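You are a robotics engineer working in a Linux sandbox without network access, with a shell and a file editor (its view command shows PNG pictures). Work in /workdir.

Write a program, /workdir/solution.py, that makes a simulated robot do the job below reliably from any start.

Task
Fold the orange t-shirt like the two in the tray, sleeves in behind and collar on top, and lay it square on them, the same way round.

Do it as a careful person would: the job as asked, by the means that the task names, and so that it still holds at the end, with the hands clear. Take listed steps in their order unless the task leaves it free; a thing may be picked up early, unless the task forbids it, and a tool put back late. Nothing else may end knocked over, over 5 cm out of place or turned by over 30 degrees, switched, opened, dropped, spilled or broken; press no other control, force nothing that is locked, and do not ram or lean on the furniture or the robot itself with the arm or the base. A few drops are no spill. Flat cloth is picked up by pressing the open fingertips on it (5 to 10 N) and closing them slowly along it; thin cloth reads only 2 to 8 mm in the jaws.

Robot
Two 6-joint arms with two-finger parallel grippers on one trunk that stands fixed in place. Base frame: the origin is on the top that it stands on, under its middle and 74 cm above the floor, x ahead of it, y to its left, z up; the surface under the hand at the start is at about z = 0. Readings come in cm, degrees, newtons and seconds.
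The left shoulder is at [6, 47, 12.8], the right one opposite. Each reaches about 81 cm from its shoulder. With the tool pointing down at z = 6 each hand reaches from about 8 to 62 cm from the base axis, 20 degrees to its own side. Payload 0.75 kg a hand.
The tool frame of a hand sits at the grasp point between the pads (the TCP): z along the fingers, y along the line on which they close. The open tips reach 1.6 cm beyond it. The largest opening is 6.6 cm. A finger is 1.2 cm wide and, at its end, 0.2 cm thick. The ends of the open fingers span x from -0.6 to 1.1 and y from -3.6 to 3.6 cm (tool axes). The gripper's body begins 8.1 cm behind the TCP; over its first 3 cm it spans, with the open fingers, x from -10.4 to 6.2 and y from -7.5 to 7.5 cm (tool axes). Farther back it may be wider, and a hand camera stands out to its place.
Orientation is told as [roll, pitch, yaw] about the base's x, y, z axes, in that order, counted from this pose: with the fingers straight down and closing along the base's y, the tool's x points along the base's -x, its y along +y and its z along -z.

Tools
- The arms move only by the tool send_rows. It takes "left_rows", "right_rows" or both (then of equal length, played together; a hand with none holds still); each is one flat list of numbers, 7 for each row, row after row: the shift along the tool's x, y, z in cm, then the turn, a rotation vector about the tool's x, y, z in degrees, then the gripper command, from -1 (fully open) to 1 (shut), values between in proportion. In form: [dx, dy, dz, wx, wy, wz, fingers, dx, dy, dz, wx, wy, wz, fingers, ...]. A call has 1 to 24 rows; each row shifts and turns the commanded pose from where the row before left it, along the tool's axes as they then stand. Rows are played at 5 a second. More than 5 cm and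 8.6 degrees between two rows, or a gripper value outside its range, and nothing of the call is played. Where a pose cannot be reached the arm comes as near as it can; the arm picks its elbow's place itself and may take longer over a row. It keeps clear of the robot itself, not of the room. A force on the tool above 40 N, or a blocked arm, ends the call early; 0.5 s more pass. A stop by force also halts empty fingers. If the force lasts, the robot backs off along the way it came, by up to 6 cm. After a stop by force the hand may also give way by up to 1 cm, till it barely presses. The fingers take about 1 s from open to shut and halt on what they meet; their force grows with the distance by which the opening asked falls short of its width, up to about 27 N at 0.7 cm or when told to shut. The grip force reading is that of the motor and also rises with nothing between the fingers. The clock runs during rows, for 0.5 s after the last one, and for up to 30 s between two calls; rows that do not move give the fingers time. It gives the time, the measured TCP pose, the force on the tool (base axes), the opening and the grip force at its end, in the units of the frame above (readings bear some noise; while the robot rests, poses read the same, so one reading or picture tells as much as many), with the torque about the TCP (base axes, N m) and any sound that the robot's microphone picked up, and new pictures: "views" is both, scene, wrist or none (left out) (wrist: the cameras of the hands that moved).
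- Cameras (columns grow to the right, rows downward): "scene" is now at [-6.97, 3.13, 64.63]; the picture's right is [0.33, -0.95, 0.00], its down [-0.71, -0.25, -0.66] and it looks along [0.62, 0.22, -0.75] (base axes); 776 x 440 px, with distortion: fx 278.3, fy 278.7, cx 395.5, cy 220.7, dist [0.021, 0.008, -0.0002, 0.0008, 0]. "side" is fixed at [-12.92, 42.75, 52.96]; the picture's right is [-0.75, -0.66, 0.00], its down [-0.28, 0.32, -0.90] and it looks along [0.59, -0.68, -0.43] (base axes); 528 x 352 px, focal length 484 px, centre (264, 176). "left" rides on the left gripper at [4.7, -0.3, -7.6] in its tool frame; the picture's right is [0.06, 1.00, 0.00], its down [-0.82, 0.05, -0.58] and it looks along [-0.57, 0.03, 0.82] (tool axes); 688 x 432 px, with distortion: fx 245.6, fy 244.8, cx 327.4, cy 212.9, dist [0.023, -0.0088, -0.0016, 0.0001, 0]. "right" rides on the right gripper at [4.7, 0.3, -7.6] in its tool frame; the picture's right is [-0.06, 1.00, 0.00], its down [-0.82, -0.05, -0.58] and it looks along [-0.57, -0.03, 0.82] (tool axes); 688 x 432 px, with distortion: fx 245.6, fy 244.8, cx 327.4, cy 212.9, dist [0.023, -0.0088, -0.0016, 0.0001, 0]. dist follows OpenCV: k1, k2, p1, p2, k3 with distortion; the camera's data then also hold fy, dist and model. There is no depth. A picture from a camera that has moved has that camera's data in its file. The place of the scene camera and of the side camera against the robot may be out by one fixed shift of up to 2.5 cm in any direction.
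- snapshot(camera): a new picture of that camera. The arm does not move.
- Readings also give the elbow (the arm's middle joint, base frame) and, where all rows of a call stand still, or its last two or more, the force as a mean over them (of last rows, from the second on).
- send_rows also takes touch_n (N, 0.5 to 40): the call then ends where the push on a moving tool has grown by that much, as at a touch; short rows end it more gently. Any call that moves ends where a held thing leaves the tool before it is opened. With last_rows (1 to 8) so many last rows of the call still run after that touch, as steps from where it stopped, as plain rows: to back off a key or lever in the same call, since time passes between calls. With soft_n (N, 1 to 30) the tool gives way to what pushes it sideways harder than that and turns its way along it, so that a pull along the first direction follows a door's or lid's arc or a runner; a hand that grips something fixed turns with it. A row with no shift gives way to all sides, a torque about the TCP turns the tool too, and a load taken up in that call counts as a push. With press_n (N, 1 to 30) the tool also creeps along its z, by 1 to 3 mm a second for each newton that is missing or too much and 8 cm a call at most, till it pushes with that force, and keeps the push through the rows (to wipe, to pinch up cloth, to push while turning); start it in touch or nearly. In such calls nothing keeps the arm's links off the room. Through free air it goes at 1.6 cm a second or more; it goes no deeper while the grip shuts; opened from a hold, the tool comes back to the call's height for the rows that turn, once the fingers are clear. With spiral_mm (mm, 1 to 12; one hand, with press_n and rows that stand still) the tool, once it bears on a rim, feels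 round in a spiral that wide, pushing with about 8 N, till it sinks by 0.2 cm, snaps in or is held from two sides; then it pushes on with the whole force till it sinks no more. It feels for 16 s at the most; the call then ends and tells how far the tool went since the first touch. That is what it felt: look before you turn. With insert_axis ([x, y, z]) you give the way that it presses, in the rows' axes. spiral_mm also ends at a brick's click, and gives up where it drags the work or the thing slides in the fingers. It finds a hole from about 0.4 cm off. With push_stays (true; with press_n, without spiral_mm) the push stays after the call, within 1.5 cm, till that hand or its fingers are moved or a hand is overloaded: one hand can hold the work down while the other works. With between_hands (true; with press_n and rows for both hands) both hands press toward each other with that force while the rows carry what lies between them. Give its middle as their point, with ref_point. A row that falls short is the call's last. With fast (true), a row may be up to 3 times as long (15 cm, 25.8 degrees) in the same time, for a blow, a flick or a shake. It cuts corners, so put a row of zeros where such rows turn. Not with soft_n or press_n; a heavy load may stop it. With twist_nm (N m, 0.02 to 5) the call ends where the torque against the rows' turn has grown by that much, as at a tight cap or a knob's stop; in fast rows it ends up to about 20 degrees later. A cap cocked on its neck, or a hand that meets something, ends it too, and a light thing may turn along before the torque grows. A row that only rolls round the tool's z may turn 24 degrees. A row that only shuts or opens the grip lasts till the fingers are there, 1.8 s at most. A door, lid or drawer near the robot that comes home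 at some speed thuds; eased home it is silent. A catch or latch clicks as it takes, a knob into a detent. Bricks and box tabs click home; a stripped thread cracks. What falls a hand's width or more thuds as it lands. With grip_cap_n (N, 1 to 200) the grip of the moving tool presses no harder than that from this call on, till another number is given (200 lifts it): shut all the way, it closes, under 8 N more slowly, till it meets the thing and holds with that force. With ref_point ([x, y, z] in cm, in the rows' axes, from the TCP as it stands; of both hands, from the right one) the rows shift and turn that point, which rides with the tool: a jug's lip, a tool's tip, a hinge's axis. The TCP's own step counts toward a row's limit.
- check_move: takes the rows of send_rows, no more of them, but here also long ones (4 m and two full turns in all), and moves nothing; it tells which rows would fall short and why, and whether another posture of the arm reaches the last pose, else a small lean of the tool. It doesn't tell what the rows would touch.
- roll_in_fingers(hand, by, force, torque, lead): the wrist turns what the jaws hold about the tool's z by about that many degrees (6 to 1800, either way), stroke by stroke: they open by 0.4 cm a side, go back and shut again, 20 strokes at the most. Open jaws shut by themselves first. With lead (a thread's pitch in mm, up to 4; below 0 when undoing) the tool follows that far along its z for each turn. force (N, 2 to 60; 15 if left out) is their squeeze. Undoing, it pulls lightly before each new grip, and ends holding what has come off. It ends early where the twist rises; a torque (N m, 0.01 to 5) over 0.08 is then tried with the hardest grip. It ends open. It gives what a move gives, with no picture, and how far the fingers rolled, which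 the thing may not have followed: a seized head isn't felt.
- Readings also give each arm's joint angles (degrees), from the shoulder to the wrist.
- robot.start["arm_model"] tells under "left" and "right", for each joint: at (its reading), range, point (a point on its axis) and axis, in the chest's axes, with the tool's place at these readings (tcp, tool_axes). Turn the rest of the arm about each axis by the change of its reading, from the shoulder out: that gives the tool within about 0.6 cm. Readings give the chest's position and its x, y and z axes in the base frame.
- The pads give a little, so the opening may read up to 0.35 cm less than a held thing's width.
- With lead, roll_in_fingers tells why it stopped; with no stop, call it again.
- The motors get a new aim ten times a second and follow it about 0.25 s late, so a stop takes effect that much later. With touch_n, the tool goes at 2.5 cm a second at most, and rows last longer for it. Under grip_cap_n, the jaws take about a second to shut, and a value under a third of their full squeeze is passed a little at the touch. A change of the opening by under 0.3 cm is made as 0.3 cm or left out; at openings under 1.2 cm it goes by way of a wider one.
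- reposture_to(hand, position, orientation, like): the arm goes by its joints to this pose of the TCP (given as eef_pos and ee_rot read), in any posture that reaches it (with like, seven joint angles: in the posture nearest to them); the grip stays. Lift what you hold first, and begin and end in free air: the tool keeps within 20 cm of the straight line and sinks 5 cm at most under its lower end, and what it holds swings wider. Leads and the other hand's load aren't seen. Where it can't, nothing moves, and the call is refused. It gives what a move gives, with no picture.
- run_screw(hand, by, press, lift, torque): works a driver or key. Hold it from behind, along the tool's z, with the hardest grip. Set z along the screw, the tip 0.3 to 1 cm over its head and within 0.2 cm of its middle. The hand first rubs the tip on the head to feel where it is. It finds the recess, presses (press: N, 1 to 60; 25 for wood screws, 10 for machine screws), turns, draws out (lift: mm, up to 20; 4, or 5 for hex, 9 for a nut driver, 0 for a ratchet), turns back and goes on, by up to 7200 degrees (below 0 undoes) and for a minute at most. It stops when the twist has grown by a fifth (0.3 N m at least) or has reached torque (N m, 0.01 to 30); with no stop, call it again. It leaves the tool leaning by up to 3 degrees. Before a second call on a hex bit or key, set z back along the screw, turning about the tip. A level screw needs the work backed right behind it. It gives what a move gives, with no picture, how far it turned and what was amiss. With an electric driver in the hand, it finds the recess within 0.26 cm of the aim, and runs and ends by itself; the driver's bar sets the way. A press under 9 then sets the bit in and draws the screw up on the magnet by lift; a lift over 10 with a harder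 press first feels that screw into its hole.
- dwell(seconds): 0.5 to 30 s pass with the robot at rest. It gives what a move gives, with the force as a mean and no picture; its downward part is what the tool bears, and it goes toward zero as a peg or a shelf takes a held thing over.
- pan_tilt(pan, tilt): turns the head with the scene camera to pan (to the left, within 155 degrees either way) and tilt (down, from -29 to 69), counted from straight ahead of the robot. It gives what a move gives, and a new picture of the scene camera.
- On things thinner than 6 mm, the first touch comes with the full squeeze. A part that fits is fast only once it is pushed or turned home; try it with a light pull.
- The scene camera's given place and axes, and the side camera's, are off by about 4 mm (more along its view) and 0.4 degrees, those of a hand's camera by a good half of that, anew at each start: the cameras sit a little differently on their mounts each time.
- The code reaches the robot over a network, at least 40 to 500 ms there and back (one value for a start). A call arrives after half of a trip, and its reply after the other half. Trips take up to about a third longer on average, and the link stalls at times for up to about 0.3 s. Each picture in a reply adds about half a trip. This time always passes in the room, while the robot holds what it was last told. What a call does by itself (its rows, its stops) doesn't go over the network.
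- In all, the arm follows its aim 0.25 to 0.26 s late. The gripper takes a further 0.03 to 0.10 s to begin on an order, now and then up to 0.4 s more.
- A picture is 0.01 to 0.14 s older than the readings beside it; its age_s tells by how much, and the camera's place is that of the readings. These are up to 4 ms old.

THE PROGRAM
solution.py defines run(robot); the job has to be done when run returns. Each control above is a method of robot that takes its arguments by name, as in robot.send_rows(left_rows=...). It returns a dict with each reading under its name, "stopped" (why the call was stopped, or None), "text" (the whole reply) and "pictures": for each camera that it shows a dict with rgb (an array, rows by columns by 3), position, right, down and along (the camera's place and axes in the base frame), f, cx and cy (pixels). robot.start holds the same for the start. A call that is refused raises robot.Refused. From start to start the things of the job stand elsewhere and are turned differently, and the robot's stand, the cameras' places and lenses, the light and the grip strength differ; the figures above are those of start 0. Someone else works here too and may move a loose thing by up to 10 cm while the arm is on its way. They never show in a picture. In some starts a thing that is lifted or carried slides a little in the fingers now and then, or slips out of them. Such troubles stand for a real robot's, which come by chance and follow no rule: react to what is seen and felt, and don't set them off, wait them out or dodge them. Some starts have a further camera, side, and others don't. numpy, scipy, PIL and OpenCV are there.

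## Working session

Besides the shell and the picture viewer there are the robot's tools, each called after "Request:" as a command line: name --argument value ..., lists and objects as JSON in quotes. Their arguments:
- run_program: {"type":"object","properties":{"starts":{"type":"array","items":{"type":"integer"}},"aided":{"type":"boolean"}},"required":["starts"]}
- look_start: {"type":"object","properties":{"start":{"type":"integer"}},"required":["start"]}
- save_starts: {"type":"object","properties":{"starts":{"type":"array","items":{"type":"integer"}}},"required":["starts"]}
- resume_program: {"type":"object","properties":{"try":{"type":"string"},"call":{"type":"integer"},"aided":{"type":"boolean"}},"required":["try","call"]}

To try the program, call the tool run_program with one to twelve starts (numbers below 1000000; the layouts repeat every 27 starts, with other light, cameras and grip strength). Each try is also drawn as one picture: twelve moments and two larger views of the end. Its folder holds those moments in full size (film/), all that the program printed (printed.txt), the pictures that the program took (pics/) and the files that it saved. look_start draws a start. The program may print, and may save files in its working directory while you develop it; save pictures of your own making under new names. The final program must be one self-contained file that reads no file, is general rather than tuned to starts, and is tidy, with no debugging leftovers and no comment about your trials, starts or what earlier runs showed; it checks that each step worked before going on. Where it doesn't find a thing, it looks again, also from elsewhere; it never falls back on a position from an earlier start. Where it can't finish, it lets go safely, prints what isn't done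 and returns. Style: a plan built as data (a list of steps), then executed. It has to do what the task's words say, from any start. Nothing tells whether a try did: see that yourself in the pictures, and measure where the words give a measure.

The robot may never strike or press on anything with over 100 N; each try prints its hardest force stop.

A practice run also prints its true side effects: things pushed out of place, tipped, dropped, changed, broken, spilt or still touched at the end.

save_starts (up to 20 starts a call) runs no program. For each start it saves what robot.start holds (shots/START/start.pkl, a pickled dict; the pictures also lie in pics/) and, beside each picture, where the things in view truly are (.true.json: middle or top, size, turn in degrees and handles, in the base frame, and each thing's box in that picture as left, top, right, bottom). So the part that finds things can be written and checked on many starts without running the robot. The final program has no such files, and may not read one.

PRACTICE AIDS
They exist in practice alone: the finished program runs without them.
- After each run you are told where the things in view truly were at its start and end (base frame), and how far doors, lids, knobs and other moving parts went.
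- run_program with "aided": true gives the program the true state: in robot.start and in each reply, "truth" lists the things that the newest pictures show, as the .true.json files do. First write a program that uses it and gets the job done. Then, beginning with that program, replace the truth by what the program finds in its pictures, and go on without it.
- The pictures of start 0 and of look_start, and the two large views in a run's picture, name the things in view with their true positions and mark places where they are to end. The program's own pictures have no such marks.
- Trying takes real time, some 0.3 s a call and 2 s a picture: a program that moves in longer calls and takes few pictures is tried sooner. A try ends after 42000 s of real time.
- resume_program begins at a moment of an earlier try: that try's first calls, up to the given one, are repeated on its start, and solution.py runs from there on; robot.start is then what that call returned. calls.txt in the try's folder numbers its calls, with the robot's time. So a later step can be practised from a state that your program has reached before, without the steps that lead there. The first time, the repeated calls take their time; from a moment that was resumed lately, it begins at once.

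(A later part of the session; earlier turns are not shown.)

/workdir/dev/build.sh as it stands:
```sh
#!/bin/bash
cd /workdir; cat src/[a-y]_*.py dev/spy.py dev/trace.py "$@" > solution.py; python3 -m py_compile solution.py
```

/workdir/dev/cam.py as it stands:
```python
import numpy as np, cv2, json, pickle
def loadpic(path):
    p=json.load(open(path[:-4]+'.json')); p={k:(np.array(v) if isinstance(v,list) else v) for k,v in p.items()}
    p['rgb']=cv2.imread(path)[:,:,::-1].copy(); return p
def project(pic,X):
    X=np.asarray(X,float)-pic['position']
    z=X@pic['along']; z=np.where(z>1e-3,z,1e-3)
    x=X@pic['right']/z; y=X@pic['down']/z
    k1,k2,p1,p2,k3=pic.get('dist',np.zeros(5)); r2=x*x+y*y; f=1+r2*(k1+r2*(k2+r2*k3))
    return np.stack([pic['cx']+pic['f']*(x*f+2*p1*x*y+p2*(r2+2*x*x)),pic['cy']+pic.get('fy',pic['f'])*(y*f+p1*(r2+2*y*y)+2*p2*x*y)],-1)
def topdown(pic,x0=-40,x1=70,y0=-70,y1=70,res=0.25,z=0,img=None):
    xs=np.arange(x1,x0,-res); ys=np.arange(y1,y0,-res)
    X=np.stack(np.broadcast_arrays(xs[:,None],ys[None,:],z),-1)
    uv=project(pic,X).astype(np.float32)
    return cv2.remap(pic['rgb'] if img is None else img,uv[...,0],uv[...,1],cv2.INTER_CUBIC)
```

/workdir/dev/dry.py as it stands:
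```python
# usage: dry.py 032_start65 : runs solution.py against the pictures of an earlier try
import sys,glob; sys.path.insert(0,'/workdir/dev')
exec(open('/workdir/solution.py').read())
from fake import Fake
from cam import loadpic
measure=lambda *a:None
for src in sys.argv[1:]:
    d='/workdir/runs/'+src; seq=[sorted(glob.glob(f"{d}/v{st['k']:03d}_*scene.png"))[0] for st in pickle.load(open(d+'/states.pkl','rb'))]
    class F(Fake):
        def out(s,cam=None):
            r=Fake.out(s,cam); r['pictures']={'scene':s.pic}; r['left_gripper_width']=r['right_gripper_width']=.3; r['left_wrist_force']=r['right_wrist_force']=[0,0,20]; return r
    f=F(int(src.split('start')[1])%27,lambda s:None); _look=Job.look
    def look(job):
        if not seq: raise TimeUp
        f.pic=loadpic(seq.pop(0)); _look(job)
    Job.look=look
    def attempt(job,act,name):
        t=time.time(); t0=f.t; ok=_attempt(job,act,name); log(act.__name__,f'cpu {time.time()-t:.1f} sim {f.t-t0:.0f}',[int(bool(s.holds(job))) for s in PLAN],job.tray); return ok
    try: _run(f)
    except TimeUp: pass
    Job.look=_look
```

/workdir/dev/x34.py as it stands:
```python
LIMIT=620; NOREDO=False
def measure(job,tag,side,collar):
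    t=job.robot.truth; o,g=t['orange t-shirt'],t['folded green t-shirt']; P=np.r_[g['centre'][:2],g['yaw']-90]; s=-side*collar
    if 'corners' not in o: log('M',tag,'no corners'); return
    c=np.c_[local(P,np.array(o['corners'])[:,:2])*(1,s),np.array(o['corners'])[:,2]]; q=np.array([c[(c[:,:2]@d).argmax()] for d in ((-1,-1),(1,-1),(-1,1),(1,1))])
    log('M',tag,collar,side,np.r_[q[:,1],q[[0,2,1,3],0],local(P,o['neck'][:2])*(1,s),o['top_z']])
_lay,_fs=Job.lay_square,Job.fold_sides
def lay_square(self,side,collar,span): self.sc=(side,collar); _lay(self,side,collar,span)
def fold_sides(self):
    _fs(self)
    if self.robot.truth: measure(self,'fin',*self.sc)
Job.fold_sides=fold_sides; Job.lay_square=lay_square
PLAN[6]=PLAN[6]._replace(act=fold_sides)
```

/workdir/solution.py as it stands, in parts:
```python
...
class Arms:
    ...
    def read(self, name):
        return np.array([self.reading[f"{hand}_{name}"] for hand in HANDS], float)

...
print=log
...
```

```bash
cd /workdir && cat src/a_base.py src/b_view.py src/d_scene.py
```

```text
"""Fold the orange t-shirt and lay it on the folded shirts in the tray.

Lengths are in cm and angles in degrees, in the robot's base frame. A shirt's own
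frame has its origin between the collar's peaks, v down toward the hem and u across.
"""
from collections import namedtuple
from contextlib import suppress
from itertools import combinations, product

import cv2
import numpy as np
from scipy import ndimage
from scipy.optimize import least_squares, minimize
from scipy.spatial.transform import Rotation


class Setback(Exception):
    """A step did not work out; the state has to be looked at anew."""


# ---------------------------------------------------------------- plane geometry

def way(angle):
    """The unit vector(s) with this heading."""
    return np.stack([np.cos(np.radians(angle)), np.sin(np.radians(angle))], -1)


def heading(vector):
    vector = np.asarray(vector)
    return np.degrees(np.arctan2(vector[..., 1], vector[..., 0]))


def wrap(angle, about=0):
    return (angle - about + 180) % 360 - 180 + about


def norm(vector):
    return np.sqrt(dot(vector, vector))


def dot(a, b):
    return np.einsum("...i,...i", a, b)


def unit(vector):
    return vector / np.maximum(norm(vector), 1e-9)[..., None]


def at(frame, ahead, aside=0.0):
    """The point so far ahead and to the left in the frame(s) (x, y, heading)."""
    frame = np.asarray(frame, float)
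    return (frame[..., :2] + np.asarray(ahead)[..., None] * way(frame[..., 2])
            + np.asarray(aside)[..., None] * way(frame[..., 2] + 90))


def placed(frame, points):
    """All of these local points, for each of the frames."""
    points = np.asarray(points, float)
    return at(np.asarray(frame, float)[..., None, :], points[:, 0], points[:, 1])


def local(frame, points):
    offset = np.asarray(points) - frame[..., :2]
    return np.stack([dot(offset, way(frame[..., 2])), dot(offset, way(frame[..., 2] + 90))], -1)


def grid(*axes):
    """Every combination of the values on these axes, one to a row."""
    return np.stack(np.meshgrid(*axes, indexing="ij"), -1).reshape(-1, len(axes)).astype(float)


def border(polygon, spacing, closed=True):
    """Points along a counter-clockwise polygon, and the outward normals there."""
    polygon = np.asarray(polygon, float)
    points, normals = [], []
    for a, b in zip(polygon if closed else polygon[:-1], np.roll(polygon, -1, 0)):
        count = int(np.ceil(norm(b - a) / spacing))
        points += list(np.linspace(a, b, count, endpoint=False))
        normals += [way(heading(b - a) - 90)] * count
    return np.array(points), np.array(normals)


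def covering(polygon, spacing):
    """Points all over a polygon that is nearly convex."""
    middle = np.mean(polygon, 0)
    return np.vstack([border(middle + share * (polygon - middle), spacing)[0] for share in (1, 0.65, 0.25)])


def box(back, front, half_width):
    return [(back, -half_width), (front, -half_width), (front, half_width), (back, half_width)]


def off_box(frames, points, half_size):
    """How far the points lie outside of a rectangle about the frame's origin."""
    beyond = np.abs(local(frames, points)) - half_size
    return norm(np.maximum(beyond, 0)) + np.minimum(beyond.max(-1), 0)


# ---------------------------------------------------------------- pictures

CELL = 0.25
MAP_ORIGIN = np.array([-25.0, -72.0])
MAP = np.stack(np.meshgrid(np.arange(400), np.arange(576), indexing="ij"), -1) * CELL + MAP_ORIGIN


def project(picture, points, error):
    """Where points show in a picture whose camera is off its given place by this error (shift, turn)."""
    rays = np.asarray(points, float) - picture["position"] - error[:3]
    rays = rays @ Rotation.from_rotvec(error[3:], degrees=True).as_matrix()
    depth = np.maximum(rays @ np.asarray(picture["along"]), 1e-3)
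    x, y = rays @ np.asarray(picture["right"]) / depth, rays @ np.asarray(picture["down"]) / depth
    k1, k2, p1, p2, k3 = picture.get("dist", np.zeros(5))
    r2 = x * x + y * y
    radial = 1 + r2 * (k1 + r2 * (k2 + r2 * k3))
    column = x * radial + 2 * p1 * x * y + p2 * (r2 + 2 * x * x)
    row = y * radial + p1 * (r2 + 2 * y * y) + 2 * p2 * x * y
    return np.stack([picture["cx"] + picture["f"] * column,
                     picture["cy"] + picture.get("fy", picture["f"]) * row], -1)


def from_above(picture, error, height):
    """The picture redrawn on the map, true to scale for what lies at this height."""
    pixels = project(picture, np.dstack([MAP, np.full(MAP.shape[:2], height)]), error).astype(np.float32)
    return cv2.remap(np.asarray(picture["rgb"], np.float32), pixels[..., 0], pixels[..., 1], cv2.INTER_LINEAR)


def sample(field, points):
    cells = np.moveaxis((np.asarray(points) - MAP_ORIGIN) / CELL, -1, 0)
    values = ndimage.map_coordinates(np.asarray(field, np.float32), cells.reshape(2, -1), order=1)
    return values.reshape(cells.shape[1:])


def blur(field, sigma):
    return cv2.GaussianBlur(np.asarray(field, np.float32), (0, 0), sigma / CELL)


def morph(mask, operation, radius):
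    size = 2 * int(round(radius / CELL)) + 1
    disc = cv2.getStructuringElement(cv2.MORPH_ELLIPSE, (size, size))
    return cv2.morphologyEx(mask.astype(np.uint8), operation, disc) > 0


def depth_in(mask):
    """How far each cell lies inside the mask; below zero outside of it."""
    inside, outside = (cv2.distanceTransform(m.astype(np.uint8), cv2.DIST_L2, 5) for m in (mask, ~mask))
    return (np.minimum(inside, 999) - np.minimum(outside, 999)) * CELL


def area(mask):
    return mask.sum() * CELL ** 2


def largest(mask, within=True):
    """The connected part of the mask that has most cells within the other mask."""
    labels, count = ndimage.label(mask)
    sizes = np.bincount(labels[mask & within], minlength=count + 1)
    return mask & (labels == sizes.argmax())


def hull(mask):
    filled = np.zeros(mask.shape, np.uint8)
    if mask.any():
        cv2.fillConvexPoly(filled, cv2.convexHull(cv2.findNonZero(mask.astype(np.uint8))), 1)
    return filled > 0


def channels(image):
    return np.moveaxis(blur(image, 0.2), -1, 0)


def warm_mask(image):
    red, green, blue = channels(image)
    return (red > 45) & (red - blue > 0.13 * red) & (green > 0.85 * blue) & (green < 1.04 * red)


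def green_mask(image):
    """What is greener than the wooden top is anywhere, in any light, and the glare that it encloses."""
    red, green, blue = channels(image)
    wood = warm_mask(image) & (norm(MAP - (20, -8)) < 25)
    limit = np.percentile(np.r_[green[wood] / red[wood], 0.9], 98)
    share = np.interp(green * (green > red + 2), (235, 250), (0.54, 0.51))
    tinted = (green > share * (red + blue)) & (green > np.maximum(1.02 * blue, 50))
    rims = morph(tinted & (green > max(limit + 0.015, 1) * red), cv2.MORPH_DILATE, 1.5)
    glare = morph(ndimage.binary_fill_holes(rims), cv2.MORPH_ERODE, 1.5) & (green > np.maximum(1.03 * blue, 200))
    return morph(morph(glare, cv2.MORPH_OPEN, 1) | (tinted & (green > (limit + 0.05) * red)), cv2.MORPH_OPEN, 0.5)


class Palette:
    """Tells orange cloth from the wooden top in the light of this room.

    Strong light pales the cloth to the colour of the wood, but for a given level of
    green it stays the redder of the two, so the wood's red is learnt level by level.
    """

    def __init__(self, image):
        red, green, _ = channels(image)
        warm = warm_mask(image) & (norm(MAP - (15, 0)) < 55)
        vivid = np.median(green[warm] / red[warm]) - 0.2
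        cloth = hull(largest(morph(warm & (green < vivid * red), cv2.MORPH_CLOSE, 2)))
        wood = warm & (green < red + 1) & ~morph(cloth, cv2.MORPH_DILATE, 2.5)
        bins = (green[wood] // 4).astype(int)
        levels = np.flatnonzero(np.bincount(bins, minlength=1) > 60)
        levels = levels[levels > 22]
        self.greens = np.r_[0, levels * 4 + 2, 256]
        reds = np.r_[0, [np.percentile(red[wood][bins == level], 45) for level in levels], 256]
        self.reds = np.minimum.accumulate(reds[::-1])[::-1]
        self.bare = np.zeros(green.shape)

    def orange_mask(self, image, paled=False):
        red, green, blue = channels(image)
        wood_red = np.interp(green, self.greens, self.reds)
        excess, brightest = red - wood_red, min(np.percentile(red, 99.8) + 10, 255)
        redness = excess / np.maximum(np.minimum(0.54 * wood_red, 0.8 * (brightest - wood_red)), 6)
        tinted = warm_mask(image) & ((red > 1.25 * blue) | (excess > 7))
        orange = morph(tinted & (redness > 0.5), cv2.MORPH_OPEN, 0.3)
        sure = morph(orange & ((redness > 0.9) | (excess > 14)), cv2.MORPH_OPEN, 0.75)
        orange = paled | orange & morph(sure, cv2.MORPH_DILATE, 1.5)
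        return orange | morph(orange, cv2.MORPH_CLOSE, 5) & (red > 249)

    def shirt_mask(self, image, table):
        """The orange patch on the table; in a glare also what has less green than the bare top has shown there."""
        red, green, _ = channels(image)
        paled = morph((red > 249) & (green < self.bare - 20), cv2.MORPH_OPEN, 0.75)
        mask = largest(ndimage.binary_fill_holes(self.orange_mask(image, paled)), table)
        self.bare = np.maximum(self.bare, green * ~hull(mask))
        return mask


def refine(score, guess):
    """The frame near the guess with the highest score, and that score."""
    simplex = guess + np.vstack([np.zeros(3), np.diag([0.5, 0.5, 3.0])])
    best = minimize(lambda frame: -score(frame), guess, method="Nelder-Mead",
                    options={"initial_simplex": simplex, "xatol": 0.03, "fatol": 1e-3})
    return best.x, -best.fun


def fit_outline(field, polygon, guesses):
    """The frame in which the polygon best borders a region of high values, and how well it does."""
    points, normals = border(polygon, 0.8)

    def contrast(frames, distance=0.6):
        inner, outer = (sample(field, placed(frames, points + side * distance * normals)) for side in (-1, 1))
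        return (inner - outer).mean(-1)

    return refine(contrast, guesses[np.argmax(contrast(guesses) + contrast(guesses, 1.2))])


# ---------------------------------------------------------------- camera, table and tray
# The frames of the pile and of the tray lie in their middles and head from the collar's end to the fold's.

PILE_LENGTH, PILE_WIDTH, PILE_TOP = 22.9, 18.9, 4.6
PILE_OUTLINE = [(-11.4, 5.4), (-10.3, 2), (-10.3, -2), (-11.4, -5.4), (-9.3, -9.3), (0, -9.3), (11.3, -8.4),
                (11.3, 8.4), (0, 9.3), (-9.3, 9.3)]
FOOT_OUTLINE = [(-2.7, 41.4), (1.7, 37.0), (10.2, 37.0), (16.5, 43.3), (16.5, 52)]
TRAY_HALF = np.array([15, 11.75])
TRAY_OUTLINE = box(-TRAY_HALF[0], *TRAY_HALF)


def find_camera_error(picture):
    """How far the head camera is off its given place, from where it sees the arms' feet."""
    light = from_above(picture, np.zeros(6), 0).max(-1)
    dark = blur(np.clip(2 - 2.8 * light / np.median(light[norm(MAP - (20, 0)) < 35]), 0, 1), 0.2)
    points, normals = border(FOOT_OUTLINE, 0.5, closed=False)
    shifts = grid(*[np.arange(-6, 6, 0.15)] * 2)
    places, pixels = [], []
    for mirror in ((1, 1), (1, -1)):
        inner, outer = (sample(dark, shifts[:, None] + (points + side * normals) * mirror) for side in (-0.4, 0.4))
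        contrast = (inner - outer).mean(-1)
        if contrast.max() < 0.35:
            return None
        places.append(np.r_[points.mean(0) * mirror, 0])
        pixels.append(project(picture, places[-1] + np.r_[shifts[contrast.argmax()], 0], np.zeros(6)))
    return least_squares(lambda error: np.r_[(project(picture, places, error) - pixels).ravel() / 0.4,
                                             error[:3] / 1.5, error[3:] / 0.3], np.zeros(6)).x


def find_pile(picture, error, known=None):
    """The green shirt's frame; its outline and the seams of its collar tell which way round it lies."""
    image = from_above(picture, error, PILE_TOP - 0.5)
    green = ndimage.binary_fill_holes(largest(green_mask(image)))
    if area(green) < 0.75 * PILE_LENGTH * PILE_WIDTH:
        return None
    field, nudges = blur(green, 0.3), (-0.5, 0, 0.5)
    frame = fit_outline(field, PILE_OUTLINE, np.r_[MAP[green].mean(0), 0] + grid(nudges, nudges, range(0, 360, 3)))[0]
    shade = np.log(image[..., 0] + 10)
    seams = np.maximum(blur(shade, 0.9) - blur(shade, 0.3), 0)
    ends = frame + grid([0], [0], (0, 180))
    collars = sample(seams, placed(ends, grid(np.arange(-8.5, -3, 0.5), np.arange(-5, 5.1, 0.5)))).mean(-1)
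    frame = ends[np.argmax(collars if known is None else way(ends[:, 2]) @ way(known[2]))]
    frame[2] = wrap(frame[2])
    frame, quality = fit_outline(field, PILE_OUTLINE, frame + grid(nudges, nudges, (-3, 0, 3)))
    return frame if quality > 0.55 else None


def find_tray(picture, error, guess, slack):
    """The tray's frame, within the slack (cm) of the guess: a grey rectangle on the wood."""
    red, _, blue = channels(from_above(picture, error, 1.2))
    grey = np.clip(1.3 - (red - blue) / (0.18 * red + 1), 0, 1) * np.clip((235 - blue) / 60, 0, 1)
    steps = np.arange(-slack, slack + 0.1, 0.8)
    frame, quality = fit_outline(blur(grey, 0.25), TRAY_OUTLINE, guess + grid(steps, steps, 4 * steps))
    return frame if quality > 0.25 else None


def find_table(picture, error, tray):
    """The table's top: the rectangle about the robot at whose edges the wood's colour ends."""
    red, _, blue = channels(from_above(picture, error, 0))
    wooden = blur((red - blue) / (red + 20), 0.4)
    seen = morph((red > 90) & (off_tray(tray, MAP) > 1), cv2.MORPH_ERODE, 0.5)
    wooden = np.clip(wooden / np.median(wooden[seen & (norm(MAP) < 30)]), 0, 1)
    turns, distances, along = np.arange(90), np.arange(10, 85, 0.5), np.arange(-50, 51, 2)
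    frames = grid([0], [0], range(360))[:, None, None]
    points = at(frames, distances[:, None], along)
    values, valid = sample(wooden, points), sample(seen, points) > 0.9
    valid = valid[:, :-4] & valid[:, 4:]
    steps = ((values[:, :-4] - values[:, 4:]) * valid).sum(-1) / (valid.sum(-1) + 10)
    turn = turns[(steps.max(-1) ** 2).reshape(4, 90).sum(0).argmax()]
    top = np.ones(seen.shape, bool)
    for direction in range(turn, 360, 90):
        if steps[direction].max() > 0.12:
            top &= MAP @ way(direction) < distances[2:][steps[direction].argmax()]
    return top


def off_tray(frames, points):
    return off_box(frames, points, TRAY_HALF)


def off_robot(points):
    """How far points on the table are from the camera's post and the arms' feet."""
    x, aside = points[..., 0], np.abs(np.abs(points[..., 1]) - SHOULDERS[0, 1]) - 10
    feet = np.maximum.reduce([x - 16.5, aside, (np.abs(x - 6) - 4.2 + aside) / np.sqrt(2)])
    heels = np.maximum(x, aside + 4.4)
    return np.minimum.reduce([norm(points) - 5.5, feet, heels])
```

```bash
cd /workdir && cat src/e_cloth.py src/f_paths.py
```

```text
# ---------------------------------------------------------------- the shirt

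SHIRT_LENGTH, HEM_WIDTH = 43.0, 32.0
SUN_V, SUN_RADIUS, WAVES_V = 13.4, 2.5, 18.1
FOLD_V = 22.6
BULGE = 0.5


def yoke(across):
    """How far the shirt's upper edge lies below the collar's peaks, so far from its middle."""
    return np.interp(np.abs(across), (0, 2.5, 5.4, 14.8), (1.2, 1, 0, 4))


def find_print(image, mask):
    """The shirt's frame according to the sun and waves on its chest, or None if they don't show whole."""
    red, green, blue = channels(image)
    pale = (2 * green + blue) / (3 * red + 1)
    ring = way(np.arange(0, 360, 20))

    def rim(middles, width):
        inner, outer = (sample(pale, middles[:, None] + (SUN_RADIUS + side * width) * ring) for side in (-1, 1))
        return inner - outer

    middles = MAP[(depth_in(hull(mask)) > 0) & (depth_in((green > 0.86 * red) & (green < 1.15 * red)) > 1.3)]
    roundness = np.percentile(rim(middles, 1.1), 15, axis=-1)
    if roundness.max(initial=0) < 0.13:
        return None
    middles = middles[norm(middles - middles[roundness.argmax()]) < 1.5]
    frames = np.r_[middles[rim(middles, 0.5).mean(-1).argmax()], 0] + grid([0], [0], range(0, 360, 4))
    spots = placed(frames, grid(np.arange(-1, 1.1, 0.25) + WAVES_V - SUN_V, np.arange(-3.5, 3.6, 0.5)))
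    ripple = pale - blur(pale, 0.4)
    strength = sample(blur(np.abs(ripple), 0.4), spots) / roundness.max()
    best = np.sqrt(strength).mean(-1).argmax()
    if np.percentile(strength[best], 20) < 0.03:
        return None
    along_x, along_y = (sample(slope, spots[best]) for slope in np.gradient(ripple))
    down = wrap(np.angle(np.sum((along_x + 1j * along_y) ** 2), deg=True), 2 * frames[best, 2]) / 2
    return np.r_[frames[best, :2] - SUN_V * way(down), down]


def near(points, others, radius=7):
    return norm(points[:, None] - np.reshape(others, (-1, 2))).min(-1, initial=np.inf) < radius


class Cloth:
    """The orange shirt as it is seen from above."""

    def __init__(self, image, mask):
        self.frame = find_print(image, mask)
        if self.frame is not None:
            mask = mask | (off_box(np.r_[at(self.frame, 15.5), self.frame[2]], MAP, 4.5) < 0.5)
        self.mask = largest(blur(ndimage.binary_fill_holes(mask), 0.35) > 0.5)
        self.cells = MAP[self.mask]
        self.middle = self.cells.mean(0)
        self.area = area(self.mask)
        self.edge = self.trace()

    def trace(self):
        """The outline, counter-clockwise, as a point every half centimetre."""
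        loops = cv2.findContours(self.mask.astype(np.uint8), cv2.RETR_EXTERNAL, cv2.CHAIN_APPROX_NONE)[0]
        loop = max(loops, key=len)[:, 0, ::-1] * CELL + MAP_ORIGIN
        loop = ndimage.gaussian_filter1d(loop, 1.5, axis=0, mode="wrap")
        run = np.r_[0, np.cumsum(norm(np.diff(loop, axis=0)))]
        return np.stack([np.interp(np.arange(0, run[-1], 0.5), run, values) for values in loop.T], -1)

    def corners(self):
        """Where along the outline it has corners, and the angles inside them."""
        before, after = (np.roll(self.edge, shift, 0) - self.edge for shift in (8, -8))
        angles = (heading(before) - heading(after)) % 360
        places = np.flatnonzero((angles == ndimage.minimum_filter1d(angles, 11, mode="wrap")) & (angles < 140))
        return places, angles[places]

    def inside(self, point, radius=3.8):
        """The middle of the cloth that lies within this radius of a point of its edge."""
        return self.cells[norm(self.cells - point) < radius].mean(0)

    def corner_pairs(self, held):
        """Pairs of corners to hang the shirt from, each with a penalty.

        Sharp corners far apart along one side serve best, and better than those that were last held.
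        """
        places, angles = self.corners()
        points = self.edge[places]
        stale = near(points, held)
        for pair in map(list, combinations(range(len(points)), 2)):
            gap = points[pair[1]] - points[pair[0]]
            share = np.mean(local(np.r_[points[pair[0]], heading(gap)], self.cells)[:, 1] > 0)
            penalty = (angles[pair].sum() / 20 + (0, 3, 30)[stale[pair].sum()] + 12 * min(share, 1 - share)
                       + max(28 - norm(gap * (0.8, 1)), 0))
            yield penalty, points[pair]

    def hem(self, held):
        """The two ends of the hem, a straight edge between two parallel sides; None if it doesn't lie open."""
        places = self.corners()[0]
        best, least = None, 5.5
        for first, last in grid(places, places).astype(int):
            stretch = np.roll(self.edge, -first, 0)[:(last - first) % len(self.edge) + 1]
            ends = stretch[[0, -1]]
            width, inward = norm(ends[1] - ends[0]), np.r_[ends.mean(0), heading(ends[1] - ends[0]) + 90]
            if not 23 < width < 35 or (self.frame is not None and local(self.frame, inward[:2])[0] < 31):
                continue
            bow = np.abs(local(inward, stretch)[:, 0] + 0.7).mean()
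            starts = grid((4, 8, 12, 15), [0])
            widths = np.r_[width, self.extent(inward, starts, 90) + self.extent(inward, starts, -90)]
            fault = (bow / 1.1) ** 2 + np.mean(((widths + 1 - HEM_WIDTH) / 2.8) ** 2)
            if self.frame is not None:
                fault /= 1.5
            elif self.area < 1200:
                fault += (1, 3, 7)[near(ends, held).sum()]
            if fault < least:
                best, least = ends, fault
        return best

    def extent(self, frame, starts, direction, convex=False):
        """How far the cloth goes on from each of these local points in a local direction."""
        steps = np.arange(0, 45, CELL)
        rays = placed(frame, starts)[:, None] + steps[:, None] * way(frame[2] + direction)
        return steps[(sample(hull(self.mask) if convex else self.mask, rays) < 0.5).argmax(-1)]

    def outermost(self, frame, starts, direction):
        """Like extent, but on past any gap, such as a hand in front of the cloth."""
        steps = np.arange(22, 0, -CELL / 2)
        rays = placed(frame, starts)[:, None] + steps[:, None] * way(frame[2] + direction)
        return ((sample(self.mask, rays) > 0.5) * (steps + CELL * 0.75)).max(-1)

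    def flat(self, tolerance):
        """The shirt's frame if it lies front up with its outline true within the tolerance, else None."""
        if self.frame is None:
            return None
        frame, levels = self.frame, np.arange(24, 35)
        for _ in range(3):
            left, right = (self.extent(frame, grid(levels, [0]), side) for side in (90, -90))
            slope, offset = np.polyfit(levels - SUN_V, (left - right) / 2, 1)
            frame = self.turned(frame[2] - self.frame[2] + np.degrees(np.clip(slope, -0.3, 0.3)))
        sleeves = [self.extent(frame, grid([9, 12, 15], [0]), side).max() for side in (90, -90)]
        length = 20 + self.extent(frame, grid([20], [-11, 11]), 0).min()
        flaws = (HEM_WIDTH - 0.5 - (left + right).min(), (left + right).max() - HEM_WIDTH - 2, abs(offset) / 2,
                 (SHIRT_LENGTH - 1.5 - length) / 2, (19.5 - min(sleeves)) / 2.5, self.yoke_flaw(frame) / 2)
        return frame if max(flaws) < tolerance else None

    def halved(self):
        """The shirt's frame and length if it lies front up with its lower half behind, else None."""
        if self.frame is None:
            return None
        body = self.cells[np.abs(local(self.frame, self.cells)[:, 1]) < 12]
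        turns = np.arange(-25, 25.1, 0.5)
        frame = self.turned(turns[np.ptp(body @ way(self.frame[2] + turns).T, axis=0).argmin()])
        top, length = np.percentile(local(frame, body)[:, 0], (0, 100))
        sides = [self.extent(frame, grid([8, 13, 18], [0]), side, convex=True).min() for side in (90, -90)]
        square = abs(length - FOLD_V - 0.7) < 1.7 and abs(top) < 3 and min(sides) > 11.5
        neck, misshape = self.neck(np.r_[at(frame, 11), frame[2]])
        return (frame, length) if square and self.yoke_flaw(frame) < 2 and abs(neck) < 1.8 and misshape < 0.7 else None

    def neck(self, frame):
        """How far to the left of the frame's axis the collar lies, and by how much its outline is out of shape."""
        across, shifts = np.arange(-7, 7.1, 0.5), np.arange(-4, 4.1, CELL)
        tops = np.array([self.extent(frame, grid([0], across + shift), 180) + yoke(across) for shift in shifts])
        misshape = (tops - 0.7 * np.outer(tops @ across / (across @ across), across)).std(-1)
        return shifts[misshape.argmin()], misshape.min()

    def margins(self, pile):
        """How far the cloth passes the pile's left and right side, its fold and its collar, all along each."""
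        stations = np.arange(-7, 7.1)
        sides = [self.outermost(pile, grid(stations + 1, [0]), side) - PILE_WIDTH / 2 - BULGE for side in (90, -90)]
        fold, top = (self.outermost(pile, grid([0], -stations), end) - PILE_LENGTH / 2 for end in (0, 180))
        return np.array(sides + [fold - BULGE, top + yoke(stations) - CELL])

    def untidiness(self, pile):
        """The worst way in which the folded shirt differs from the pile under it, as a share of what is allowed."""
        margins, (neck, misshape) = self.margins(pile), self.neck(pile)
        halves = np.stack([np.median(margins[:, :8], -1), np.median(margins[:, 7:], -1)], -1)
        edges, skews = halves.max(-1), np.diff(halves)
        sticking_out = margins - halves.mean(-1, keepdims=True) - skews * np.linspace(-1, 1, margins.shape[-1])
        faults = (np.abs(halves).max() / 2.5, np.abs(edges[::2] + edges[1::2]).max() / 2.5, np.abs(skews).max() / 2.2,
                  sticking_out.max() / 1.8, -sticking_out.min() / 2.5, abs(neck) / 2.2, misshape / 0.7)
        return max(faults)

    def yoke_flaw(self, frame):
        """By how much the collar and the shoulders fall short of their outline."""
        across = np.arange(-10, 10.1)
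        return (10 - self.extent(frame, grid([10], across), 180) - yoke(across).clip(0.5)).max() - 1

    def turned(self, angle):
        """The print's frame, turned about the print."""
        frame = np.r_[at(self.frame, SUN_V), self.frame[2] + angle]
        return np.r_[at(frame, -SUN_V), frame[2]]


def find_cloth(picture, error, palette, table):
    """The shirt on the table; a heap hides some of the top behind it, which is not taken for cloth."""
    image = from_above(picture, error, 0.7)
    mask = palette.shirt_mask(image, table)
    if area(mask) < 400:
        mask &= ndimage.binary_fill_holes(palette.orange_mask(from_above(picture, error, 3)))
    return Cloth(image, mask) if area(mask & table) > 80 else None


def find_packet(picture, error, palette, tray, loft=1.0):
    """The shirt where it lies on the pile, thickest at its fold; all that looks warm in front of the tray is of it."""
    camera = np.asarray(picture["position"])
    image = from_above(picture, error, PILE_TOP + loft * (1 + 0.07 * local(tray, MAP)[..., 0].clip(-11, 11)))
    behind = camera[:2] + (MAP - camera[:2]) * camera[2] / (camera[2] - PILE_TOP - loft)
    in_front = off_tray(tray, behind) < -1
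    mask = palette.orange_mask(image) | morph(warm_mask(image) & ~green_mask(image) & in_front, cv2.MORPH_OPEN, 0.5)
    mask = largest(ndimage.binary_fill_holes(mask & (off_tray(tray, MAP) < 4)), in_front)
    return Cloth(image, mask) if area(mask) > 80 else None


# ---------------------------------------------------------------- paths of the hands
# Each function gives the keys of one movement, for one frame or for many at once. A pair's frame
# lies between the two hands, and its side is 1 or -1 as the cloth is to lie ahead of them or behind.

HEM_SPAN, SIDE_SPAN = 27.5, 15.0
SIDE_U, SHOULDER_GRIP_V, FOLD_GRIP_INSET = 9.3, 6.0, 2.4
HANDS_V = (SHOULDER_GRIP_V - FOLD_GRIP_INSET) / 2


def raised(keys, height):
    """These keys so much higher, except for a hand that is parked."""
    keys = keys.copy()
    keys[..., 2] += height * at_work(keys)
    return keys


def outward(hand, points):
    return heading(points - SHOULDERS[hand, :2])


def pair_frame(left, right):
    return np.r_[(left + right) / 2, wrap(heading(left - right) - 90)]


def crosswise(frame, ahead, collar):
    """The frame of a pair of hands that stand along a shirt; collar is 1 with the left hand at that end, else -1."""
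    return np.concatenate([at(frame, ahead), wrap(frame[..., 2:3] + 90 * collar)], -1)


def trailing(hand, frame):
    """One hand hangs the shirt up and lays it along the frame's axis."""
    stops = ((at(frame, -22), 53, 45), (at(frame, -24), 46, 35), (at(frame, 23), 1.5, 0))
    return [alone(hand, key(point, z, outward(hand, point), lean, give=FREE)) for point, z, lean in stops]


def spreading(frame, side, length, span):
    """Both hands hang the shirt up by two corners and draw it out over this length."""
    start = length - np.where(side > 0, 10, 4)
    return [abreast(frame, side * ahead, z, span, 10, side * tilt, give) for ahead, z, tilt, give in
            ((start, 50, 0, LOOSE), (length, 41, 0, LOOSE), (4, 4, 10, STEADY), (0, 1.2, 20, STEADY))]


def halving(frame, side, span):
    """Both hands hang the shirt up by the line of its fold and lay it down, the collar to that side."""
    return [abreast(frame, side * ahead, z, span, 10, side * tilt) for ahead, z, tilt in
            ((24, 26, 0), (22, 21, 0), (0, 1.8, 35))]


def side_pinch(frame, side, span):
    """Both hands stand on the line along which one side of the halved shirt is to be folded."""
    return abreast(frame, -side * SIDE_U, 0, span, 22, 0, LEVEL)


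def zigzag(frame, side, collar, span, outward_by=0, turn=0):
    """Both hands lay the far side on the pile, turn back over it and end with the held side tucked under.

    The far side can be laid farther outward, and turned about the middle of its fold. The hand
    at the fold's end has the stiffer cloth, so it is carried a little higher and farther back.
    """
    keys, fold_hand = [], int(collar > 0)
    for ahead, z, tilt, share in ((-5.6, 31, 0, 1), (11.9, 17, 0, 1), (2.6, 9.6, 18, 0.45), (-6.3, 3, 35, 0)):
        fold = at(frame, side * (PILE_WIDTH / 2 + share * outward_by))
        fold = np.concatenate([fold, frame[..., 2:] + share * turn], -1)
        keys.append(abreast(fold, side * (ahead - PILE_WIDTH / 2), PILE_TOP + z, span, 22, side * tilt, CLOSE))
        keys[-1][..., fold_hand, :2] -= side * 1.5 * (1 - share) * way(frame[..., 2])
        keys[-1][..., fold_hand, 2] += share
    return keys


def patting(frame, ahead, span, z):
    """Both hands press one side of the folded shirt down and rise again."""
    return [abreast(frame, ahead, PILE_TOP + height, span, 41 - 1.1 * span, 0, CLOSE) for height in (8, z, 8)]


def tray_route(start, goal, delay, bow):
    """Frames of the tray on a way that bulges by the bow; with a delay above 1 it turns late, below 1 early."""
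    turn = wrap(goal[2] - start[2])
    return [np.concatenate([start[:2] + share * (goal - start)[:2] + np.sqrt(4 * share * (1 - share)) * bow,
                            start[2] + turn * share ** np.asarray(delay)[..., None]], -1)
            for share in np.linspace(0, 1, 11)]


def trailed(route, rim):
    """Where the tray really goes: it swings in behind the hand at this rim, as far as the soft grip lets it."""
    frames, grip = route[:1], (way(rim) * TRAY_HALF).T
    for frame in route[1:]:
        hand, tail = at(frame, *grip), at(frames[-1], *(-8 * way(rim).T))
        angle = frame[:, 2] + wrap(heading(hand - tail) - rim - frame[:, 2]).clip(-12, 12)
        frames.append(np.c_[at(np.c_[hand, angle], *-grip), angle])
    return frames


def hauling(hand, route, rim, flip):
    """One hand leads the tray by the middle of the rim that faces this way."""
    reach, yaw = np.where(rim % 180 == 0, *TRAY_HALF) - 0.15, route[0][..., 2] + rim + 90 * flip
    yaw = wrap(yaw, outward(hand, route[0][..., :2])) - route[0][..., 2]
    return [alone(hand, key(frame[..., :2] + reach[..., None] * way(frame[..., 2] + rim), 0.3,
                            frame[..., 2] + yaw, 0, 10 * flip, (2, 8, 5))) for frame in route]


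# ---------------------------------------------------------------- choosing places

FLAT_SPOTS = covering([(-2, -15), (22, -15), (30, -22), (40, -14), (40, 14), (30, 22), (22, 15), (-2, 15)], 6)
HALVED_SPOTS = covering([(-2, -15), (11, -23), (22, -14), (22, 14), (11, 23), (-2, 15)], 5)
TRAILED_SPOTS = covering(box(-26, 26, 9), 6)
TRAY_RIM = border(TRAY_OUTLINE, 3)[0]
WORK_SPOT = np.array([30.0, 0.0])


def crowding(room, frames, spots, mirror=(1, 1), margin=2.0):
    """A penalty for each frame in which these spots come too near the edge of the free room."""
    points = spots * np.stack(np.broadcast_arrays(*mirror), -1)[..., None, :]
    free = sample(room, at(frames[..., None, :3], points[..., 0], points[..., 1]))
    return (np.maximum(margin - free, 0) ** 2).sum(-1)


def scraping(trays):
    """A penalty for each of these frames of the tray in which it comes near the robot."""
    return 10 * np.maximum(2 - off_robot(placed(trays, TRAY_RIM)).min(-1), 0) ** 3


def best_of(candidates, what):
    """The cheapest of several (cost, choice) pairs."""
    cost, choice = min(candidates, key=lambda candidate: candidate[0])
    if not np.isfinite(cost):
        raise Setback(f"the arms have no way to {what}")
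    return choice


def reach_pair(points):
    """The frame in which the two hands best reach these two points on the table."""
    frames = np.array([pair_frame(*points), pair_frame(*points[::-1])])
    span = norm(points[0] - points[1])
    return cheapest(frames, (frames[:, 2] / 45) ** 2, lambda some: effort(abreast(some, 0, 0, span, 10, 0, LEVEL)))


def place_trail(room, hand):
    options = grid(range(14, 48, 4), range(-28, 29, 4), range(-180, 180, 15))
    bias = (crowding(room, options, TRAILED_SPOTS) + (norm(options[:, :2] - WORK_SPOT) / 8) ** 2
            + 8 * way(options[:, 2])[:, 0] ** 2)
    return cheapest(options, bias, lambda some: effort(*trailing(hand, some)))


def place_spread(room, sides, span):
    options = grid(range(6, 60, 2), range(-28, 29, 4), range(-75, 76, 15), sides, (42, 46, 50))
    options = options[norm(at(options, 20 * options[:, 3]) - WORK_SPOT) < 22]
    options = options[off_robot(placed(options, box(-3, 3, span / 2))).min(-1) > 4.5]
    post = local(options[:, :3], np.zeros(2))
    options = options[(np.abs(post[:, 1]) > span / 2 + 5) | (np.abs(post[:, 0] * options[:, 3] - 25) > 28)]
    side, length = options[:, 3:].T
    swept = grid((0.6, 0.8, 1), range(-15, 16, 5))
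    hanging = at(options[:, None], (side * length)[:, None] * swept[:, 0], swept[:, 1])
    bias = (crowding(room, options, FLAT_SPOTS, (side, max(span / 34, 1)), 1.0) + 2.5 * (50 - length)
            + 4 * crowding(room, options, grid((-3, 2), (-span / 2, span / 2)), (side, 1), 3.5)
            + 2 * (np.maximum(3 - off_robot(hanging), 0) ** 2).sum(-1)
            + (at(options, 20 * side)[:, 1] / 7) ** 2 + (options[:, 2] / 35) ** 2 + 60 * (side < 0))

    def cost(some):
        regrip = effort(abreast(some, -some[:, 3], 0, span, 10, 0, LEVEL))
        retreat = abreast(some, -3 * some[:, 3], 8, span, 10, 20 * some[:, 3])
        return effort(*spreading(some, some[:, 3], some[:, 4], span), retreat) + regrip.clip(0, 40)

    return cheapest(options, bias, cost)


def screening(pile, side):
    """A penalty for folding toward this side if the hand at the collar then hides the pile from the camera."""
    return 9 * (side > 0 and pile[:2] @ way(pile[2]) > 0)


def place_halved(room, pile, side, collar, span):
    options = grid(range(10, 50, 3), range(-32, 33, 3), range(-90, 91, 15))
    shirts = np.c_[at(options, side * FOLD_V), options[:, 2] + 90 + 90 * side]
    options = np.c_[options, crosswise(shirts, SHOULDER_GRIP_V + SIDE_SPAN / 2, collar)]
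    options = options[np.abs(options[:, 5]) < 70]
    bias = (crowding(room, options, HALVED_SPOTS, (side, 1), 3.0) + (norm(options[:, 3:5] - WORK_SPOT) / 8) ** 2
            + (options[:, 2] / 60) ** 2 + (options[:, 5] / 40) ** 2)

    def cost(some):
        later = [effort(side_pinch(some[:, 3:], either, SIDE_SPAN)) + screening(pile, either) for either in (1, -1)]
        path = halving(some, side, span) + [abreast(some, -3 * side, 8, span, 10, 35 * side)]
        return effort(*path) + np.minimum(*later) + np.maximum(*later).clip(0, 30) / 3

    return cheapest(options, bias, cost)


def laying_effort(piles, collar, sides):
    """How awkward it is to lay the shirt on piles that lie like these, from the better side and the worse."""
    efforts = [effort(*zigzag(crosswise(piles, HANDS_V, collar), side, collar, SIDE_SPAN)) for side in sides]
    return np.min(efforts, 0) + np.max(efforts, 0).clip(0, 30) / 3


def place_tray(room, tray, collar, sides=(1, -1)):
    options = grid(range(22, 40, 3), range(-26, 27, 4), np.arange(-60, 61, 10) - 90 * collar)
    bias = (5 * crowding(room, options, TRAY_RIM) + (norm(options[:, :2] - tray[:2]) / 5) ** 2
            + (wrap(options[:, 2] - tray[2]) / 22) ** 2 + np.maximum(20 - np.abs(options[:, 1]), 0))
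    return cheapest(options, bias, lambda some: laying_effort(some, collar, sides), batch=40)


def choose_haul(room, hand, tray, pile, goal, whim):
    """The cost, route and keys of this hand's best way to slide the tray; the whim varies the choice."""
    def route(some):
        return tray_route(tray, goal, some[..., 2], some[..., 3:])

    def cost(some):
        return effort(*hauling(hand, route(some)[::2], *some.T[:2]), between=0)

    options = grid((0, 90, 180, 270), (1, -1), (0.5, 1, 2.5), (-3, 0, 3), (-3, 0, 3))
    pushed = np.maximum(-way(tray[2] + options[:, 0]) @ (goal - tray)[:2], 0)
    gap = off_box(pile, placed(tray, way(options[:, 0]) * TRAY_HALF), (PILE_LENGTH / 2, PILE_WIDTH / 2))
    really = trailed(route(options), options[:, 0])
    bias = (sum(crowding(room, frames, TRAY_RIM, margin=1.0) + scraping(frames) for frames in route(options) + really)
            + (wrap(really[-1][:, 2] - goal[2]) / 4) ** 2
            + np.abs(np.log(options[:, 2])) + norm(options[:, 3:]) + pushed / 10 + 6 * (options[:, 0] == 180)
            + 12 * (3.5 - gap).clip(0, 2) ** 2 + whim(len(options)) + np.repeat(whim(8), len(options) // 8))
    least, option = cheapest(options, bias, cost)
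    return least, (route(option), hauling(hand, route(option), *option[:2]))
```

```bash
cd /workdir && rm -f v0*_scene.* && awk 'length>120{print FILENAME": "FNR}' src/*.py; dev/build.sh dev/x34.py && timeout 500 python3 dev/dry.py 043_start147 2>&1 | tail -20; cat src/[a-y]_*.py > solution.py; python3 - <<'E'
import ast,re,collections
s=open('/workdir/solution.py').read(); t=ast.parse(s)
names=collections.Counter(re.findall(r'[A-Za-z_]\w*',s))
for n in ast.walk(t):
    if isinstance(n,(ast.FunctionDef,ast.ClassDef)) and names[n.name]<2: print('unused def',n.name)
    if isinstance(n,ast.Name) and isinstance(n.ctx,ast.Store) and names[n.id]<2: print('unused',n.id)
    if isinstance(n,ast.alias) and names[(n.asname or n.name)]<2: print('unused import',n.name)
E
rm -rf tmp/src_056; cp -r src tmp/src_056; md5sum solution.py; wc -l solution.py; ls
```

```text
search cpu 0.6 sim 3 [1, 1, 0, 0, 0, 0, 0, 0] [31.8, 37.3, -2.0]
open_out cpu 1.5 sim 19 [1, 1, 1, 0, 0, 0, 0, 0] [31.9, 37.3, -2.1]
spread cpu 1.4 sim 19 [1, 1, 1, 1, 0, 0, 0, 0] [31.8, 37.3, -2.1]
fold_half cpu 2.4 sim 18 [1, 1, 0, 0, 1, 0, 0, 0] [31.8, 37.3, -2.1]
draw_tray cpu 1.7 sim 18 [1, 0, 0, 0, 1, 1, 0, 0] [30.9, 22.7, 54.4]
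fold_sides cpu 2.3 sim 36 [1, 0, 0, 0, 0, 0, 0, 0] [31.0, 22.8, 54.5]
make_room cpu 2.7 sim 14 [1, 1, 0, 0, 0, 0, 0, 0] [33.9, 36.7, -5.4]
f148137bef6c56f33263cd2cbcc665d1  solution.py
1522 solution.py
__pycache__
dev
pics
runs
shots
solution.py
src
start0
tmp
```

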